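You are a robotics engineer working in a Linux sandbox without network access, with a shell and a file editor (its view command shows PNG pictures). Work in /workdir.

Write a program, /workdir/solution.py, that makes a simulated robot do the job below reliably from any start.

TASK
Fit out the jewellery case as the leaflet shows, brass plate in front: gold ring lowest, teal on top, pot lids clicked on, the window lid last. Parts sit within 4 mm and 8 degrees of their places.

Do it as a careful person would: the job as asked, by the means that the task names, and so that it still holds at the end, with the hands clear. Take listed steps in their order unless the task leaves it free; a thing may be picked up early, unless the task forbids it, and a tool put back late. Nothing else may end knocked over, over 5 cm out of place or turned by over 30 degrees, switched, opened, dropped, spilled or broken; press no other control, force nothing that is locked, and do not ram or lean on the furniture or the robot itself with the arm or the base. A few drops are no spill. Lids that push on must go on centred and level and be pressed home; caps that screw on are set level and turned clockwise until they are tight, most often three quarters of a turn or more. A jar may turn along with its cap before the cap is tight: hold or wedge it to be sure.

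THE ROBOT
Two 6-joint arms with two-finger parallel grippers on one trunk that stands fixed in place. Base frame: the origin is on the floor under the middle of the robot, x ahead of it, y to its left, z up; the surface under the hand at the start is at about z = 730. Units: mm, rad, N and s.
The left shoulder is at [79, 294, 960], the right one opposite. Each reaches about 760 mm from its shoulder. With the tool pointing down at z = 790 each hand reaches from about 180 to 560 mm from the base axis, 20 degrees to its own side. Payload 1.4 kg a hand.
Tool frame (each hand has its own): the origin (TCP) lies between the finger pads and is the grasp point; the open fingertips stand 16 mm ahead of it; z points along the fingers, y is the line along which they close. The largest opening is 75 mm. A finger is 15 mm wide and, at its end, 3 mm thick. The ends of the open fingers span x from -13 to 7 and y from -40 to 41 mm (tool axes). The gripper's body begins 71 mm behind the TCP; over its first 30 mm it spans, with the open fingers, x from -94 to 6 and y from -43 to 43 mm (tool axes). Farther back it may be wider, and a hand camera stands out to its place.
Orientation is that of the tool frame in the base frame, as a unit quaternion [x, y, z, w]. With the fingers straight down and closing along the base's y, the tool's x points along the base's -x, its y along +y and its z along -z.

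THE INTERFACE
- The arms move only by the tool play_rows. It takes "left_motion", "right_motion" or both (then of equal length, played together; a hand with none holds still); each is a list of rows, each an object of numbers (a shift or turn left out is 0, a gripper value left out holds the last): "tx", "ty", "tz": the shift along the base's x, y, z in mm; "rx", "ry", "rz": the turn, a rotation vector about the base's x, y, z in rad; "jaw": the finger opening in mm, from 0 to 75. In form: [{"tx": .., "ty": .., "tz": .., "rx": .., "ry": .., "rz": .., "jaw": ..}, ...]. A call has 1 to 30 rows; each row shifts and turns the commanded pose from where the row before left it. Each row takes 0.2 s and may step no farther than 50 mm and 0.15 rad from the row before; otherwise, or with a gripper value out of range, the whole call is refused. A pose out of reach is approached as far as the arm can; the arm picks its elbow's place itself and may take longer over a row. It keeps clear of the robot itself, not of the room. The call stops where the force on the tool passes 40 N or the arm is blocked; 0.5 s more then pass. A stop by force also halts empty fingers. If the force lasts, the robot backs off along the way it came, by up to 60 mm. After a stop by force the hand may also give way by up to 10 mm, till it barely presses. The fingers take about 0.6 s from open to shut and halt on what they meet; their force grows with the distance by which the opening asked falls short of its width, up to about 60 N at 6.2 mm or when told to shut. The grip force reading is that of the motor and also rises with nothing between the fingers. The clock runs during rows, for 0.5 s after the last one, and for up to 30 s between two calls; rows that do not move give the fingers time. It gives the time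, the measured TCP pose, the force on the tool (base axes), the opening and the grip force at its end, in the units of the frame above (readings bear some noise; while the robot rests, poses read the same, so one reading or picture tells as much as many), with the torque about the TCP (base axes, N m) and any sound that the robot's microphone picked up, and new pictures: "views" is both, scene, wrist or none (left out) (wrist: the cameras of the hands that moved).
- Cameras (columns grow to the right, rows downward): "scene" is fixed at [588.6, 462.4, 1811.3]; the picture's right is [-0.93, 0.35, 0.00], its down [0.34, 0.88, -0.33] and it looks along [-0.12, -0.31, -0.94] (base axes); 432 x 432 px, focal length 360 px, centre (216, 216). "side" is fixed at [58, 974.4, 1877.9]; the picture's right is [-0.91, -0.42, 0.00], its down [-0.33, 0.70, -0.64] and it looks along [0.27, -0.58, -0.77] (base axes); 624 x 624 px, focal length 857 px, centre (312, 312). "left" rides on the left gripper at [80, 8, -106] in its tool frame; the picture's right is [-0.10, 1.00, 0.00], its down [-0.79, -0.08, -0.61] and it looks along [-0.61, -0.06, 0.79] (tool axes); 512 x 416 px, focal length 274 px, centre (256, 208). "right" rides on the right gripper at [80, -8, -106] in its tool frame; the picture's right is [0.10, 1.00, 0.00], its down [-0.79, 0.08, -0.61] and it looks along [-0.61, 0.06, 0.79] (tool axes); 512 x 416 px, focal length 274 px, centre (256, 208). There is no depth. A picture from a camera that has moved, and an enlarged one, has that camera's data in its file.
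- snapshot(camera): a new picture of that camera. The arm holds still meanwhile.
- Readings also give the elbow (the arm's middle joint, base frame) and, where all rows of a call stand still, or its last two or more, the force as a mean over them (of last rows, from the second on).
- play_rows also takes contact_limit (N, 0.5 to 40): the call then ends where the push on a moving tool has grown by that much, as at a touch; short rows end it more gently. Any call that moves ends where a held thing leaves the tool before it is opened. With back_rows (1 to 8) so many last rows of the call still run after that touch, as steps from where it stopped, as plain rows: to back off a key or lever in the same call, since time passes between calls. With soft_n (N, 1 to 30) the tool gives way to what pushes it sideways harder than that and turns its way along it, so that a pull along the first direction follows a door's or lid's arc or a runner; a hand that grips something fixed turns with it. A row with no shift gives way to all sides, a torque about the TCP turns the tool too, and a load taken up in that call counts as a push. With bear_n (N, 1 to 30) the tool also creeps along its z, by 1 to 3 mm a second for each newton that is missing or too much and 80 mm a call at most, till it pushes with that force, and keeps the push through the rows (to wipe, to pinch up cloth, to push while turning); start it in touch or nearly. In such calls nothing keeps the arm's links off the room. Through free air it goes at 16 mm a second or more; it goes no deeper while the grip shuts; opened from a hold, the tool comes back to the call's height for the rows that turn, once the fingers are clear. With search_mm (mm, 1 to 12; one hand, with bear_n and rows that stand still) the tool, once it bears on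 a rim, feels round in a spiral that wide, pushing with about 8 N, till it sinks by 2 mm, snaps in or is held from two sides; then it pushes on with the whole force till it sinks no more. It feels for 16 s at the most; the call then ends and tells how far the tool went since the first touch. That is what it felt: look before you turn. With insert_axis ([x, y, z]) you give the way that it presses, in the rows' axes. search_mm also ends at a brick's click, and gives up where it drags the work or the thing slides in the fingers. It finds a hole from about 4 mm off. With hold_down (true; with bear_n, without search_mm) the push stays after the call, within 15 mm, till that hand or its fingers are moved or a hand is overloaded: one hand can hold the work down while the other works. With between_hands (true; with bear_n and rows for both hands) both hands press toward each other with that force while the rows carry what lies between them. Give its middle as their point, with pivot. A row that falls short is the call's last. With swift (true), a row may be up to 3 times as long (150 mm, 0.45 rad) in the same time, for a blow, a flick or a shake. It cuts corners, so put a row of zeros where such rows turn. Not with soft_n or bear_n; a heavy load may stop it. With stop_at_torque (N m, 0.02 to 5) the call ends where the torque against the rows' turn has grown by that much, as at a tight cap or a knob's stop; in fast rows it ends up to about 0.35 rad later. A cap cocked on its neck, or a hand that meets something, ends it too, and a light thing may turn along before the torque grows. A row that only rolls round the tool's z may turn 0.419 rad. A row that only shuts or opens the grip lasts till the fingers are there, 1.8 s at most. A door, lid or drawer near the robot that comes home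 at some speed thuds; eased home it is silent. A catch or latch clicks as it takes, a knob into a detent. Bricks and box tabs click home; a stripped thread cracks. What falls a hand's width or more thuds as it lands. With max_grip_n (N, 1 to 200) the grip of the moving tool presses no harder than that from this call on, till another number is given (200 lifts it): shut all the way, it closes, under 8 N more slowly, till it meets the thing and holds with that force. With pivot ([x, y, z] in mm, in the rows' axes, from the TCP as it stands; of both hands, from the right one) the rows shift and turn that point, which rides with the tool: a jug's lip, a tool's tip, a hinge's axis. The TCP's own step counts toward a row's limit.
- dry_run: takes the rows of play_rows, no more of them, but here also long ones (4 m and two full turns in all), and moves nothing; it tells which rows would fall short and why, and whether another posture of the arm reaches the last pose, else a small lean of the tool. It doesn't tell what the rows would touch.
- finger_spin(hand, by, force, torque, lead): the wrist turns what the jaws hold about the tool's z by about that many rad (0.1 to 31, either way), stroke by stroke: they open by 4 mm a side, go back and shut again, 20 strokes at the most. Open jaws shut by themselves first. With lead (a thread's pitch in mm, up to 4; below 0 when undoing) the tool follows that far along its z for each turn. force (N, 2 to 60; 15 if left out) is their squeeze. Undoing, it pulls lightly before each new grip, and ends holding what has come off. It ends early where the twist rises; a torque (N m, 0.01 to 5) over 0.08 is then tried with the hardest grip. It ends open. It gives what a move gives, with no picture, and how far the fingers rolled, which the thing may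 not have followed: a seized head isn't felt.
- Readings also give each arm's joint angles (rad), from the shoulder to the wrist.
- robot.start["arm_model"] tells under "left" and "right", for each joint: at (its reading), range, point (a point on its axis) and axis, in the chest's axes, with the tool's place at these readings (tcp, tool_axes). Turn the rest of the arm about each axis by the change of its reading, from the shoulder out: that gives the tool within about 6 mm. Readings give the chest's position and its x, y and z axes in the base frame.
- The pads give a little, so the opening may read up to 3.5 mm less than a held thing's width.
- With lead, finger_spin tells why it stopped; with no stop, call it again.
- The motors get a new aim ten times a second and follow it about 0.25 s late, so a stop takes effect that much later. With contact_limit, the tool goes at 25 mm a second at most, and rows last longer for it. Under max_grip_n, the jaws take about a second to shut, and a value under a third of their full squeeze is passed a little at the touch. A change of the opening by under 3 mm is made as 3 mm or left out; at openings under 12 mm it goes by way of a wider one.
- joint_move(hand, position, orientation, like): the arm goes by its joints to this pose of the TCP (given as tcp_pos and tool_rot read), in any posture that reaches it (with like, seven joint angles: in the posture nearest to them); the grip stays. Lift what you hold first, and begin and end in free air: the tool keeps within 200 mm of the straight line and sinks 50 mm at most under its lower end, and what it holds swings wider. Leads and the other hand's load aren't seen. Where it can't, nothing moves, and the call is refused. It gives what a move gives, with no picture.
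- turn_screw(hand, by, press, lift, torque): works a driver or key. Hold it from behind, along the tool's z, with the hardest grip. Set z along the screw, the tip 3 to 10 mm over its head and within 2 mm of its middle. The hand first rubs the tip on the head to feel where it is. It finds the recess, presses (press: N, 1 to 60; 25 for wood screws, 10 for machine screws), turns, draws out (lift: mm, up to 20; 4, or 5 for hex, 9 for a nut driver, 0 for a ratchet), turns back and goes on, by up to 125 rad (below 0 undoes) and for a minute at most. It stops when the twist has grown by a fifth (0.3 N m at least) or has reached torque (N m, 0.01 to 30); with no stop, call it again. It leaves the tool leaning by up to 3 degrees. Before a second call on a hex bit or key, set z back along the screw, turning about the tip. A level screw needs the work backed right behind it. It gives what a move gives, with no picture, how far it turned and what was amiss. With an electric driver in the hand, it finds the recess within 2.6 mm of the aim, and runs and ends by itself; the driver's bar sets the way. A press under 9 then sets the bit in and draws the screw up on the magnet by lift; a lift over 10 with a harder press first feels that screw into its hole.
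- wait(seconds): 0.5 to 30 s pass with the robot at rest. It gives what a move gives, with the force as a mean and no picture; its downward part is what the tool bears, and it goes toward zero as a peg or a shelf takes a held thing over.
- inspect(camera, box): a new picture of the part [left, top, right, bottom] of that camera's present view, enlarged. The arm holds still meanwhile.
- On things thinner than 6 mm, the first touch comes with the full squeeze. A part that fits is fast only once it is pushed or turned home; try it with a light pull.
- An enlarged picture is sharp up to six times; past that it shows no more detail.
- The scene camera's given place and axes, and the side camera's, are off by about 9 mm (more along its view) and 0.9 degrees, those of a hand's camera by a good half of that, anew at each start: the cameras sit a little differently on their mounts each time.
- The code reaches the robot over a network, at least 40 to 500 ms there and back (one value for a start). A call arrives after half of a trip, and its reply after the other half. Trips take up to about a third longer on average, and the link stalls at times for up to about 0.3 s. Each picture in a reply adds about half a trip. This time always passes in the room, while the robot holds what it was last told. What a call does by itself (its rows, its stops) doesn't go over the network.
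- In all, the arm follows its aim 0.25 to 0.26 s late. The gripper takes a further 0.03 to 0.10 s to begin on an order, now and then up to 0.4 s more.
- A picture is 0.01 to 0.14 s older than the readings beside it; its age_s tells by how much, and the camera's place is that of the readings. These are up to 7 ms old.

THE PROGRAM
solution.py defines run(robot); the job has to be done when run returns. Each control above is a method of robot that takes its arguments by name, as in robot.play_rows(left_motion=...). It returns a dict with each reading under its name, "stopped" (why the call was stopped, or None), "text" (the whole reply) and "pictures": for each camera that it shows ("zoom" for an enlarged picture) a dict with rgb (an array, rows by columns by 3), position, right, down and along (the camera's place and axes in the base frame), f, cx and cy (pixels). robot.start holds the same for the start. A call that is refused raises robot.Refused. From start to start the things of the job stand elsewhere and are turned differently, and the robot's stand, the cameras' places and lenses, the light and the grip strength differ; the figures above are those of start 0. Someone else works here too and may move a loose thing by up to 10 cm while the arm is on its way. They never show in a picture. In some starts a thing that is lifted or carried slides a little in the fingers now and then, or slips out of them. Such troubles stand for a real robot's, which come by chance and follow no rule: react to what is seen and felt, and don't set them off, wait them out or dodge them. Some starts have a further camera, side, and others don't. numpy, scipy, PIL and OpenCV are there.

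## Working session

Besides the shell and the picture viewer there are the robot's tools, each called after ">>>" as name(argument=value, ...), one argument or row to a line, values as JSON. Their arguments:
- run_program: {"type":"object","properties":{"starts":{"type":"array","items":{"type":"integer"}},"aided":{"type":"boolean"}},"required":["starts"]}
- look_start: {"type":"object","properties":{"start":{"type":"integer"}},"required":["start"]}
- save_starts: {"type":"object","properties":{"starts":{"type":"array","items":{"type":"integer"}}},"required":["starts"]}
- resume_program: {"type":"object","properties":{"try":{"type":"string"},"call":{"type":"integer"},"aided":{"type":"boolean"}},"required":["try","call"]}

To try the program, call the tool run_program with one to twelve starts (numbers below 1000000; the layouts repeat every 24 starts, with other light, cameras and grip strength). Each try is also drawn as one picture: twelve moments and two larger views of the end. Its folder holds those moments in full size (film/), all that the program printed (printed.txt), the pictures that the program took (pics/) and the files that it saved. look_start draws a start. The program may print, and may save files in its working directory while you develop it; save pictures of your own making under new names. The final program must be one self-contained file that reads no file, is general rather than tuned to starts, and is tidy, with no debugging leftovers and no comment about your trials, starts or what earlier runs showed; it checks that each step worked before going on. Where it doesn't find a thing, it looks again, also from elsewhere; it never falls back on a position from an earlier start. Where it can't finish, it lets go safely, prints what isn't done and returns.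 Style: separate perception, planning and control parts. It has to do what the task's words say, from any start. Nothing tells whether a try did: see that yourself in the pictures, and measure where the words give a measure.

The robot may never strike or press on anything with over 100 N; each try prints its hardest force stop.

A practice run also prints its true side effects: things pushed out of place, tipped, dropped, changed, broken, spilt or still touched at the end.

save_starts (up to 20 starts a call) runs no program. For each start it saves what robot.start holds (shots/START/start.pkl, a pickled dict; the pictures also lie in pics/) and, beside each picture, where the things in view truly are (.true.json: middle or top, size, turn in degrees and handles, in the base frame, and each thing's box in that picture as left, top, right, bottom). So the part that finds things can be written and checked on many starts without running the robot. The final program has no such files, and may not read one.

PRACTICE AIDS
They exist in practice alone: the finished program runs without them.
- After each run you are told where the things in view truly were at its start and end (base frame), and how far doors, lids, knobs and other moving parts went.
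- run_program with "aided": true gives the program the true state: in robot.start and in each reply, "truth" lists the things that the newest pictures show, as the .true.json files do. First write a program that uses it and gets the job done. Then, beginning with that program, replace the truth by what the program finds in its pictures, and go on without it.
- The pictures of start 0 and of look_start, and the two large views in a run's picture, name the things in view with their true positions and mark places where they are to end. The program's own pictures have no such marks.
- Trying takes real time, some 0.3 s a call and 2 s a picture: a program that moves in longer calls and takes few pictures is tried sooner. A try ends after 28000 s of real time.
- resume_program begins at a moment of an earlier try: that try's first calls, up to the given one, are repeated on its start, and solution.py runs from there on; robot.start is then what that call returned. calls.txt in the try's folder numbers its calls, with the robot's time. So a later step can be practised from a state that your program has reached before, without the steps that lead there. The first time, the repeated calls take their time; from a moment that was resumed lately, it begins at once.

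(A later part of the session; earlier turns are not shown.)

>>> run_program(
  starts=[0,13,9],
)

```text
start 0: the program ran to its end; ended at 197 s after 36 calls; force stops 0; side effects: none; picture: runs/017_start0/film.png
truly, at the start (base frame, mm): walnut jewellery case middle [539.0, 170.0, 764.0], turned -89.0 degrees; long divider middle [425.0, 448.0, 758.0], turned -89.0 degrees; short divider middle [385.0, 447.0, 758.0], turned -89.0 degrees; short divider middle [345.0, 447.0, 758.0], turned -89.0 degrees; pink ring roll middle [424.0, -281.0, 754.0], turned 137.0 degrees; pink ring roll middle [612.0, -25.0, 754.0], turned 148.0 degrees; pink ring roll middle [592.0, -152.0, 754.0], turned -84.0 degrees; blue watch pillow middle [335.0, -99.0, 754.0], turned -171.0 degrees; black ring post middle [336.0, 305.0, 758.0], turned -35.0 degrees; gold band ring middle [388.0, 141.0, 740.0], turned 149.0 degrees; silver band ring middle [381.0, 67.0, 740.0], turned -89.0 degrees; teal band ring middle [392.0, 197.0, 740.0], turned 89.0 degrees; white earring pot middle [499.0, -106.0, 752.0], turned -89.0 degrees; red earring pot middle [513.0, -181.0, 752.0], turned 179.0 degrees; green earring pot middle [498.0, -21.0, 752.0], turned -89.0 degrees; window lid middle [560.0, 450.0, 755.0], turned -89.0 degrees
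truly, at the end (base frame, mm): walnut jewellery case middle [539.0, 170.0, 764.0], turned -89.0 degrees; long divider middle [425.0, 448.0, 758.0], turned -89.0 degrees; short divider middle [385.0, 447.0, 758.0], turned -89.0 degrees; short divider middle [345.0, 447.0, 758.0], turned -89.0 degrees; pink ring roll middle [424.0, -281.0, 754.0], turned 137.0 degrees; pink ring roll middle [612.0, -25.0, 754.0], turned 148.0 degrees; pink ring roll middle [592.0, -152.0, 754.0], turned -84.0 degrees; blue watch pillow middle [335.0, -99.0, 754.0], turned -171.0 degrees; black ring post middle [336.0, 305.0, 758.0], turned -35.0 degrees; gold band ring middle [388.0, 141.0, 740.0], turned 149.0 degrees; silver band ring middle [381.0, 67.0, 740.0], turned -89.0 degrees; teal band ring middle [392.0, 197.0, 740.0], turned 89.0 degrees; white earring pot middle [499.0, -106.0, 752.0], turned -89.0 degrees; red earring pot middle [513.0, -181.0, 752.0], turned 179.0 degrees; green earring pot middle [498.0, -21.0, 752.0], turned -89.0 degrees; window lid middle [560.0, 450.0, 755.0], turned -89.0 degrees
.move_part(part)
    ~~~~~~~~~~~~~~^^^^^^
  File "solution.py", line 1801, in move_part
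    self.pick(part, move)
    ~~~~~~~~~^^^^^^^^^^^^
  File "solution.py", line 1692, in pick
    raise Trouble(f'the {part.name} is not under the hand')
<run_path>.Trouble: the long divider is not under the hand

start 13: the program ran to its end; ended at 365 s after 181 calls; force stops 0; side effects: case long is still touched; case body is still touched; picture: runs/017_start13/film.png
truly, at the start (base frame, mm): walnut jewellery case middle [593.0, 123.0, 764.0], turned -88.0 degrees; long divider middle [476.0, 400.0, 758.0], turned -88.0 degrees; short divider middle [436.0, 399.0, 758.0], turned -88.0 degrees; short divider middle [396.0, 398.0, 758.0], turned -88.0 degrees; pink ring roll middle [380.0, -253.0, 754.0], turned -87.0 degrees; pink ring roll middle [619.0, -357.0, 740.0], turned -90.0 degrees; pink ring roll middle [667.0, -61.0, 754.0], turned -53.0 degrees; blue watch pillow middle [631.0, -243.0, 754.0], turned -135.0 degrees; black ring post middle [365.0, 214.0, 757.0], turned 144.0 degrees; gold band ring middle [435.0, 79.0, 740.0], turned -88.0 degrees; silver band ring middle [446.0, 18.0, 740.0], turned -122.0 degrees; teal band ring middle [433.0, 139.0, 740.0], turned -88.0 degrees; white earring pot middle [556.0, -153.0, 752.0], turned -88.0 degrees; red earring pot middle [558.0, -238.0, 752.0], turned -88.0 degrees; green earring pot middle [572.0, -59.0, 752.0], turned 106.0 degrees; window lid middle [611.0, 404.0, 755.0], turned -88.0 degrees
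truly, at the end (base frame, mm): walnut jewellery case middle [593.0, 123.0, 764.0], turned -89.0 degrees; long divider middle [599.0, 126.0, 805.0], turned -88.0 degrees; short divider middle [436.0, 399.0, 758.0], turned -88.0 degrees; short divider middle [396.0, 398.0, 758.0], turned -88.0 degrees; pink ring roll middle [380.0, -253.0, 754.0], turned -87.0 degrees; pink ring roll middle [619.0, -357.0, 740.0], turned -90.0 degrees; pink ring roll middle [667.0, -61.0, 754.0], turned -53.0 degrees; blue watch pillow middle [631.0, -243.0, 754.0], turned -135.0 degrees; black ring post middle [365.0, 214.0, 757.0], turned 144.0 degrees; gold band ring middle [435.0, 79.0, 740.0], turned -88.0 degrees; silver band ring middle [447.0, 18.0, 740.0], turned -122.0 degrees; teal band ring middle [433.0, 139.0, 740.0], turned -88.0 degrees; white earring pot middle [556.0, -153.0, 752.0], turned -88.0 degrees; red earring pot middle [558.0, -238.0, 752.0], turned -88.0 degrees; green earring pot middle [573.0, -59.0, 752.0], turned 106.0 degrees; window lid middle [611.0, 404.0, 755.0], turned -88.0 degrees
    self.move_part(part)
    ~~~~~~~~~~~~~~^^^^^^
  File "solution.py", line 1805, in move_part
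    self.insert(part, move)
    ~~~~~~~~~~~^^^^^^^^^^^^
  File "solution.py", line 1774, in insert
    raise Trouble(f'the {part.name} does not go in')
<run_path>.Trouble: the long divider does not go in

start 9: the program ran to its end; ended at 361 s after 200 calls; force stops 0; side effects: case long is still touched; picture: runs/017_start9/film.png
truly, at the start (base frame, mm): walnut jewellery case middle [394.0, 130.0, 764.0], turned -90.0 degrees; long divider middle [285.0, 410.0, 758.0], turned -90.0 degrees; short divider middle [245.0, 410.0, 758.0], turned -90.0 degrees; short divider middle [205.0, 410.0, 758.0], turned -90.0 degrees; pink ring roll middle [531.0, -310.0, 752.0], turned 55.0 degrees; pink ring roll middle [531.0, -243.0, 752.0], turned -81.0 degrees; pink ring roll middle [450.0, -160.0, 754.0], turned -85.0 degrees; blue watch pillow middle [440.0, -291.0, 754.0], turned 50.0 degrees; black ring post middle [209.0, 252.0, 758.0], turned 171.0 degrees; gold band ring middle [235.0, 90.0, 740.0], turned -90.0 degrees; silver band ring middle [235.0, 30.0, 740.0], turned -90.0 degrees; teal band ring middle [235.0, 150.0, 740.0], turned -90.0 degrees; white earring pot middle [363.0, -135.0, 752.0], turned 21.0 degrees; red earring pot middle [350.0, -230.0, 752.0], turned -90.0 degrees; green earring pot middle [350.0, -60.0, 752.0], turned -90.0 degrees; window lid middle [420.0, 410.0, 755.0], turned -90.0 degrees
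truly, at the end (base frame, mm): walnut jewellery case middle [395.0, 131.0, 764.0], turned -90.0 degrees; long divider middle [396.0, 131.0, 773.0], turned 90.0 degrees; short divider middle [243.0, 410.0, 758.0], turned -90.0 degrees; short divider middle [203.0, 411.0, 758.0], turned -90.0 degrees; pink ring roll middle [531.0, -310.0, 752.0], turned 55.0 degrees; pink ring roll middle [532.0, -243.0, 752.0], turned -82.0 degrees; pink ring roll middle [450.0, -160.0, 754.0], turned -85.0 degrees; blue watch pillow middle [440.0, -291.0, 754.0], turned 50.0 degrees; black ring post middle [209.0, 252.0, 758.0], turned 171.0 degrees; gold band ring middle [235.0, 90.0, 740.0], turned -90.0 degrees; silver band ring middle [235.0, 30.0, 740.0], turned -90.0 degrees; teal band ring middle [235.0, 150.0, 740.0], turned -90.0 degrees; white earring pot middle [363.0, -135.0, 752.0], turned 21.0 degrees; red earring pot middle [350.0, -230.0, 752.0], turned -90.0 degrees; green earring pot middle [350.0, -60.0, 752.0], turned -90.0 degrees; window lid middle [421.0, 410.0, 755.0], turned -90.0 degrees
    self.move_part(part)
    ~~~~~~~~~~~~~~^^^^^^
  File "solution.py", line 1805, in move_part
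    self.insert(part, move)
    ~~~~~~~~~~~^^^^^^^^^^^^
  File "solution.py", line 1774, in insert
    raise Trouble(f'the {part.name} does not go in')
<run_path>.Trouble: the long divider does not go in
```

```bash
cd /workdir && ls runs/017_start0 runs/017_start0/k runs/017_start9/k; cut -c1-150 runs/017_start0/out.txt | grep -v '^ ' | head -60; echo; sed -n '/===/,$p' runs/017_start9/out.txt | cut -c1-150 | head -70
```

```text
runs/017_start0:
calls.txt
ck0.pkl
film
film.png
k
kept.pkl
out.txt
pics
printed.txt
solution.py

runs/017_start0/k:
0027.jpg
0029.jpg
0030.jpg
0031.jpg
0032.jpg
0033.jpg
0034.jpg
0036.jpg

runs/017_start9/k:
0028.jpg
0030.jpg
0032.jpg
0041.jpg
0044.jpg
0050.jpg
0056.jpg
0067.jpg
0076.jpg
0084.jpg
0093.jpg
0101.jpg
0110.jpg
0118.jpg
0127.jpg
0135.jpg
0144.jpg
0151.jpg
0160.jpg
0168.jpg
0177.jpg
0185.jpg
0194.jpg
2|   sight left 82 84 598 [ 146.5   38.1    1.3]
3|   sight left 85 78 536 [-6.3  2.4 -4.4]
4|   sight left 78 80 636 [-2.1 -1.2 -2.1]
5|   sight left 85 84 431 [ 0.7  0.1  0.4]
6|   sight left 91 85 414 [-1.6  0.3 -2.2]
7|   sight left 74 76 722 [-0.5 -1.4  0.1]
8|   sight left 89 79 534 [ 0.4  0.6  0.2]
8|   scan left 20
9|   scan left 13
10|   scan left 11
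11|   scan left 8
12|   scan left 7
16|   sight right 87 83 672 [  0.6 -17.3 -22.5]
17|   sight right 76 80 617 [ 0.9  0.0  0.4]
18|   sight right 89 85 433 [ 0.8  0.1 -1.1]
19|   sight right 89 85 474 [ 0.7 -0.5  0.1]
20|   sight right 87 84 505 [-1.0  1.1 -0.7]
21|   sight right 88 82 528 [ 0.2  1.0 -0.8]
22|   sight right 89 77 735 [-0.5  0.4 -0.2]
22|   scan right 30
23|   scan right 18
24|   scan right 14
25|   scan right 8
26|   scan right 7
27|   find rack with the dividers 79 [ 377.0  447.1  736.5] 0
27|   find window lid 64 [ 552.2  450.2  735.4] 1
27|   find red pot 85 [ 515.9 -167.6  733.8] 0
27|   find pillow 84 [337.4 -91.9 737.8] 1
27|   find white pot lid 83 [ 390.9 -178.1  734.8] 0
27|   find green pot 82 [498.8  -7.3 732.8] 0
27|   find ring roll 81 [ 429.6 -272.2  735.6] 1
27|   find green pot lid 80 [407.0 -97.5 736.0] 0
27|   find ring post 80 [ 326.2  300.3  734.2] 1
27|   find white pot 78 [501.4 -91.2 731.5] 0
27|   find ring roll 76 [ 599.5 -136.7  730.7] 2
27|   find ring roll 73 [614.9  -7.6 730.8] 2
27|   find teal ring 71 [ 382.4  192.0  732.1] 0
27|   find gold ring 69 [ 382.6  135.1  730.5] 0
27|   find silver ring 67 [ 370.6   58.2  731.2] 1
27|   find red pot lid 63 [403.3 -12.3 733.5] 0
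27| === 0 long divider  sim 138 real 255 cpu 87
27|  plan long divider L w5 o25 s8/8 h0 t0 c0.4
29|   spot long divider 64 126 [-5.8 -1.4  3.1 -0.1 -0.5  1.9]
29|  plan long divider L w5 o25 s8/8 h0 t0 c0.4
30|   spot long divider 85 139 [-0.6 11.5 -1.4  0.3  0.7  0.1]
30|  plan long divider L w5 o25 s8/8 h0 t0 c0.4
31|   spot long divider 82 135 [-0.8 -5.4  2.8  0.5 -0.0  0.2]
31|  plan long divider L w5 o25 s9/8 h0 t0 c0.4
32|   spot long divider 83 133 [ 1.1 -9.3 -2.8  0.2  0.4 -0.2]
32|  plan long divider L w5 o25 s9/8 h0 t0 c0.4
33|   spot long divider 83 138 [-0.6 12.6 -0.5  0.1 -0.2 -0.0]
33|  plan long divider L w5 o25 s9/8 h0 t0 c0.4
34|   spot long divider 79 126 [-0.1 -3.7  2.9 -0.0 -0.9  0.0]
36|   spot long divider 34 176 [ 0.1 -5.5 -2.3  0.0  0.7 -0.0]
36| Traceback (most recent call last):
<run_path>.Trouble: the long divider is not under the hand

36| END sim 195 real 319 cpu 93

28| === 0 long divider  sim 133 real 248 cpu 88
28|  plan long divider L w5 o25 s0/0 h0 t0 c0.2
30|   spot long divider 73 148 [-3.6  1.3  3.0 -0.1  0.0  0.7]
32|   spot long divider 79 172 [ 0.6  3.9 -3.9  0.1  0.3  0.1]
33|    trim 1 [ -0.4   0.1   0.1 -10.9   6.0   1.1]
34|    sink 1 2 [ 0.6  0.4 -0.1  0.4 -0.5  0.0] [ 1.4  0.1  2.9]
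35|    sink 2 2 [ 1.4  0.9  0.6  2.5 -3.6  0.0] [ 0.2  0.1  2.9]
35|    trim 0 [ 1.0  1.0  0.6 -8.5  2.3  1.1]
36|   gap 4.3 of 5 28.8
41|   load 29 230 [ 0.1  0.2 -2.7  0.8 20.9  5.5] gap 4.3
41|   case 80 1647 [-1.4 -0.4 -0.8 -3.4  3.0 -3.2]
41|   line up 55.0 [ -1.5  -2.9 -16.0  -4.6   2.6  -9.0]
42|    trim 0 [ 0.2 -0.2  0.4  2.2 -2.5 -2.6]
44|   load 31 224 [ 0.3  0.2 -2.9  1.7 28.0  6.7] gap 4.3
44|   case 80 1580 [ 0.5 -0.6 -0.0 -1.1 -1.5 -0.8]
44|   line up 52.5 [  0.4  -1.1  -5.1 -26.9  -5.5   3.4]
46|    trim 1 [-0.2  0.2  0.9 -4.4 -3.3  0.4]
47|    sink 1 3 [ 0.2 -0.2 -1.6  1.4  2.3  0.0] [ 0.8  0.4  3.8]
48|    sink 2 3 [ 0.6 -0.5 -3.4 -0.1 -0.2 -0.1] [ 0.8  0.9  4.6]
50|   load 43 213 [ -2.7  -0.1  -0.7   4.6 -19.0   3.3] gap 4.3
50|   case 78 1522 [ 0.4  0.3 -0.0 -0.3 -1.6  1.9]
50|   line up 54.0 [ 0.8  2.8 11.2 14.3 -9.5  5.6]
54|    trim 3 [ 0.3 -0.3  0.6  2.0 -3.6 -0.1]
56|   load 36 205 [ -3.7  -0.0  -7.5  23.1 110.0   9.4] gap 4.3
56|   case 79 1591 [-0.4  0.3 -0.1  0.2  1.9  1.5]
56|   line up 52.5 [  -0.0    3.5   -8.6 -107.7  -25.6   10.7]
62|    trim 5 [-0.1  2.1 -0.4  6.3  1.8  2.6]
63|    sink 1 3 [-2.2  1.7 -1.9  8.1  8.6  0.2] [ 0.3 -1.0  3.8]
64|    sink 2 3 [-2.1  1.8 -0.6  8.9 10.0  0.5] [ 1.7 -0.6  2.2]
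65|    sink 3 3 [-2.0  1.7 -3.2  9.0 10.3  0.5] [-2.2  0.4  6.4]
67|   load 27 208 [ -0.3   0.2  -4.0   4.5 -42.8  -4.4] gap 4.3
67|   case 72 1487 [ 1.0  1.3  0.5  1.4 -4.2  1.4]
67|   line up 30.5 [-1.4  5.3 -4.3 16.7  8.0  4.6]
73|    trim 5 [-0.9  3.7 -2.3  7.8 -1.6  3.6]
74|    sink 1 4 [-1.0  0.5 -9.1  2.2  3.8 -0.4] [-0.4 -1.2  9.2]
76|   load 27 206 [  0.6   0.3  -5.8   7.5 -67.4  -6.3] gap 4.3
76|   case 72 1477 [ 0.3  0.3 -0.4  0.7 -0.1  0.3]
76|   line up 32.0 [-1.7  4.6 -1.8 10.6  2.1  3.5]
82|    trim 5 [-0.8  3.9 -1.3  9.5  0.5  3.7]
84|   load 32 207 [ -0.3   0.2  -4.0   5.8 -42.2  -5.7] gap 4.3
84|   case 72 1477 [-1.3  0.8 -0.3  2.3  3.7 -0.8]
84|   line up 30.5 [-2.0  4.4 -7.1 54.2 -1.4 -0.9]
90|    trim 5 [-3.1  3.2 -4.7  3.9  7.8  0.7]
91|    sink 1 5 [-0.4  0.6 -7.9  1.4  2.1 -0.9] [-1.5 -0.7  8.3]
93|   load 22 206 [  0.2   0.3  -3.8   3.9 -37.6  -6.4] gap 4.3
93|   case 72 1463 [ 1.6 -0.1  0.3 -3.4 -4.1  1.8]
93|   line up 32.0 [-2.1  3.8 -3.5  1.8  5.8  1.6]
99|    trim 5 [-1.9  3.7 -2.9 12.2  4.2 -0.5]
101|   load 36 200 [  0.3   0.4  -5.1   3.8 -67.8  -7.0] gap 4.3
101|   case 72 1481 [-0.2  0.5 -0.2  4.9 -1.6 -0.8]
101|   line up 30.5 [-2.3  3.9 -9.6 85.2 -0.5 -5.2]
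107|    trim 5 [-2.3  3.2 -6.1  0.8  6.3 -2.8]
108|    sink 1 5 [-0.1  0.3 -8.4  1.4  1.8 -5.1] [ 1.1 -2.3  9.0]
110|   load 38 197 [  0.4   0.2  -3.7   2.7 -77.2  -5.7] gap 4.3
110|   case 71 1445 [ 0.0 -0.4  0.1 -5.5  2.4 -0.0]
110|   line up 32.0 [ -2.5   2.2  -9.0  74.1   8.8 -10.1]
116|    trim 5 [-1.9  1.6 -5.7 -2.8 12.3 -3.4]
118|   load 28 204 [  0.1   0.1  -2.5   5.6 -51.2  -8.8] gap 4.7
118|   case 72 1429 [-0.6  0.4 -1.2 -0.2  4.9 -1.7]
118|   line up 30.5 [-2.4  1.4 -8.4 -3.1 17.2 -5.1]
124|    trim 5 [-2.2  1.4 -6.0 -5.7 15.8 -0.5]
125|    sink 1 5 [-0.2  1.0 -8.2  2.9  4.3 -9.1] [ 1.6 -2.1  7.8]
127|   load 23 205 [  0.7  -0.0  -1.2   3.1 -60.9  -5.5] gap 4.3
127|   case 71 1407 [ 0.3 -1.0  1.1 -2.3 -3.9 -0.7]
127|   line up 32.0 [ -2.3   2.2  -4.1  -5.2  16.2 -10.3]
133|    trim 5 [-1.0  1.9 -2.6  4.5  1.0 -1.4]
135|   load 31 199 [  0.3   0.1  -2.0   3.5 -19.0  -5.4] gap 4.3
135|   case 72 1411 [-1.4  0.6 -0.2  5.7  2.6 -3.8]
135|   line up 30.5 [-2.9  2.1 -6.3 29.4  0.4 -9.9]
141|    trim 5 [-3.0  1.7 -4.6 -0.2 16.2 -6.9]
```

```bash
cd /workdir && cat > dev/ks.py <<'EOF'
"""ks.py RUN call...  -> tmp/m.png montage of kept overlays"""
import sys,glob,cv2,numpy as np,os
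run=glob.glob('/workdir/runs/'+sys.argv[1]+'*')[0];tiles=[]
for c in sys.argv[2:]:
    sel=None
    if ':' in c: c,sel=c.split(':')
    im=cv2.imread(f'{run}/k/{int(c):04d}.jpg');t=[im[y:y+416,x:x+512] for y in range(0,im.shape[0],416) for x in range(0,im.shape[1],512)]
    tiles+=t if sel is None else [t[int(sel)]]
cols=min(3,len(tiles)) if len(tiles)!=4 else 2
while len(tiles)%cols: tiles.append(tiles[0]*0)
cv2.imwrite('/workdir/tmp/m.png',np.vstack([np.hstack(tiles[i:i+cols]) for i in range(0,len(tiles),cols)]))
EOF
rm -f tmp/m.png; python dev/ks.py 017_start9 30 32 41 44 50 67:0
```

```text
(no output)
```

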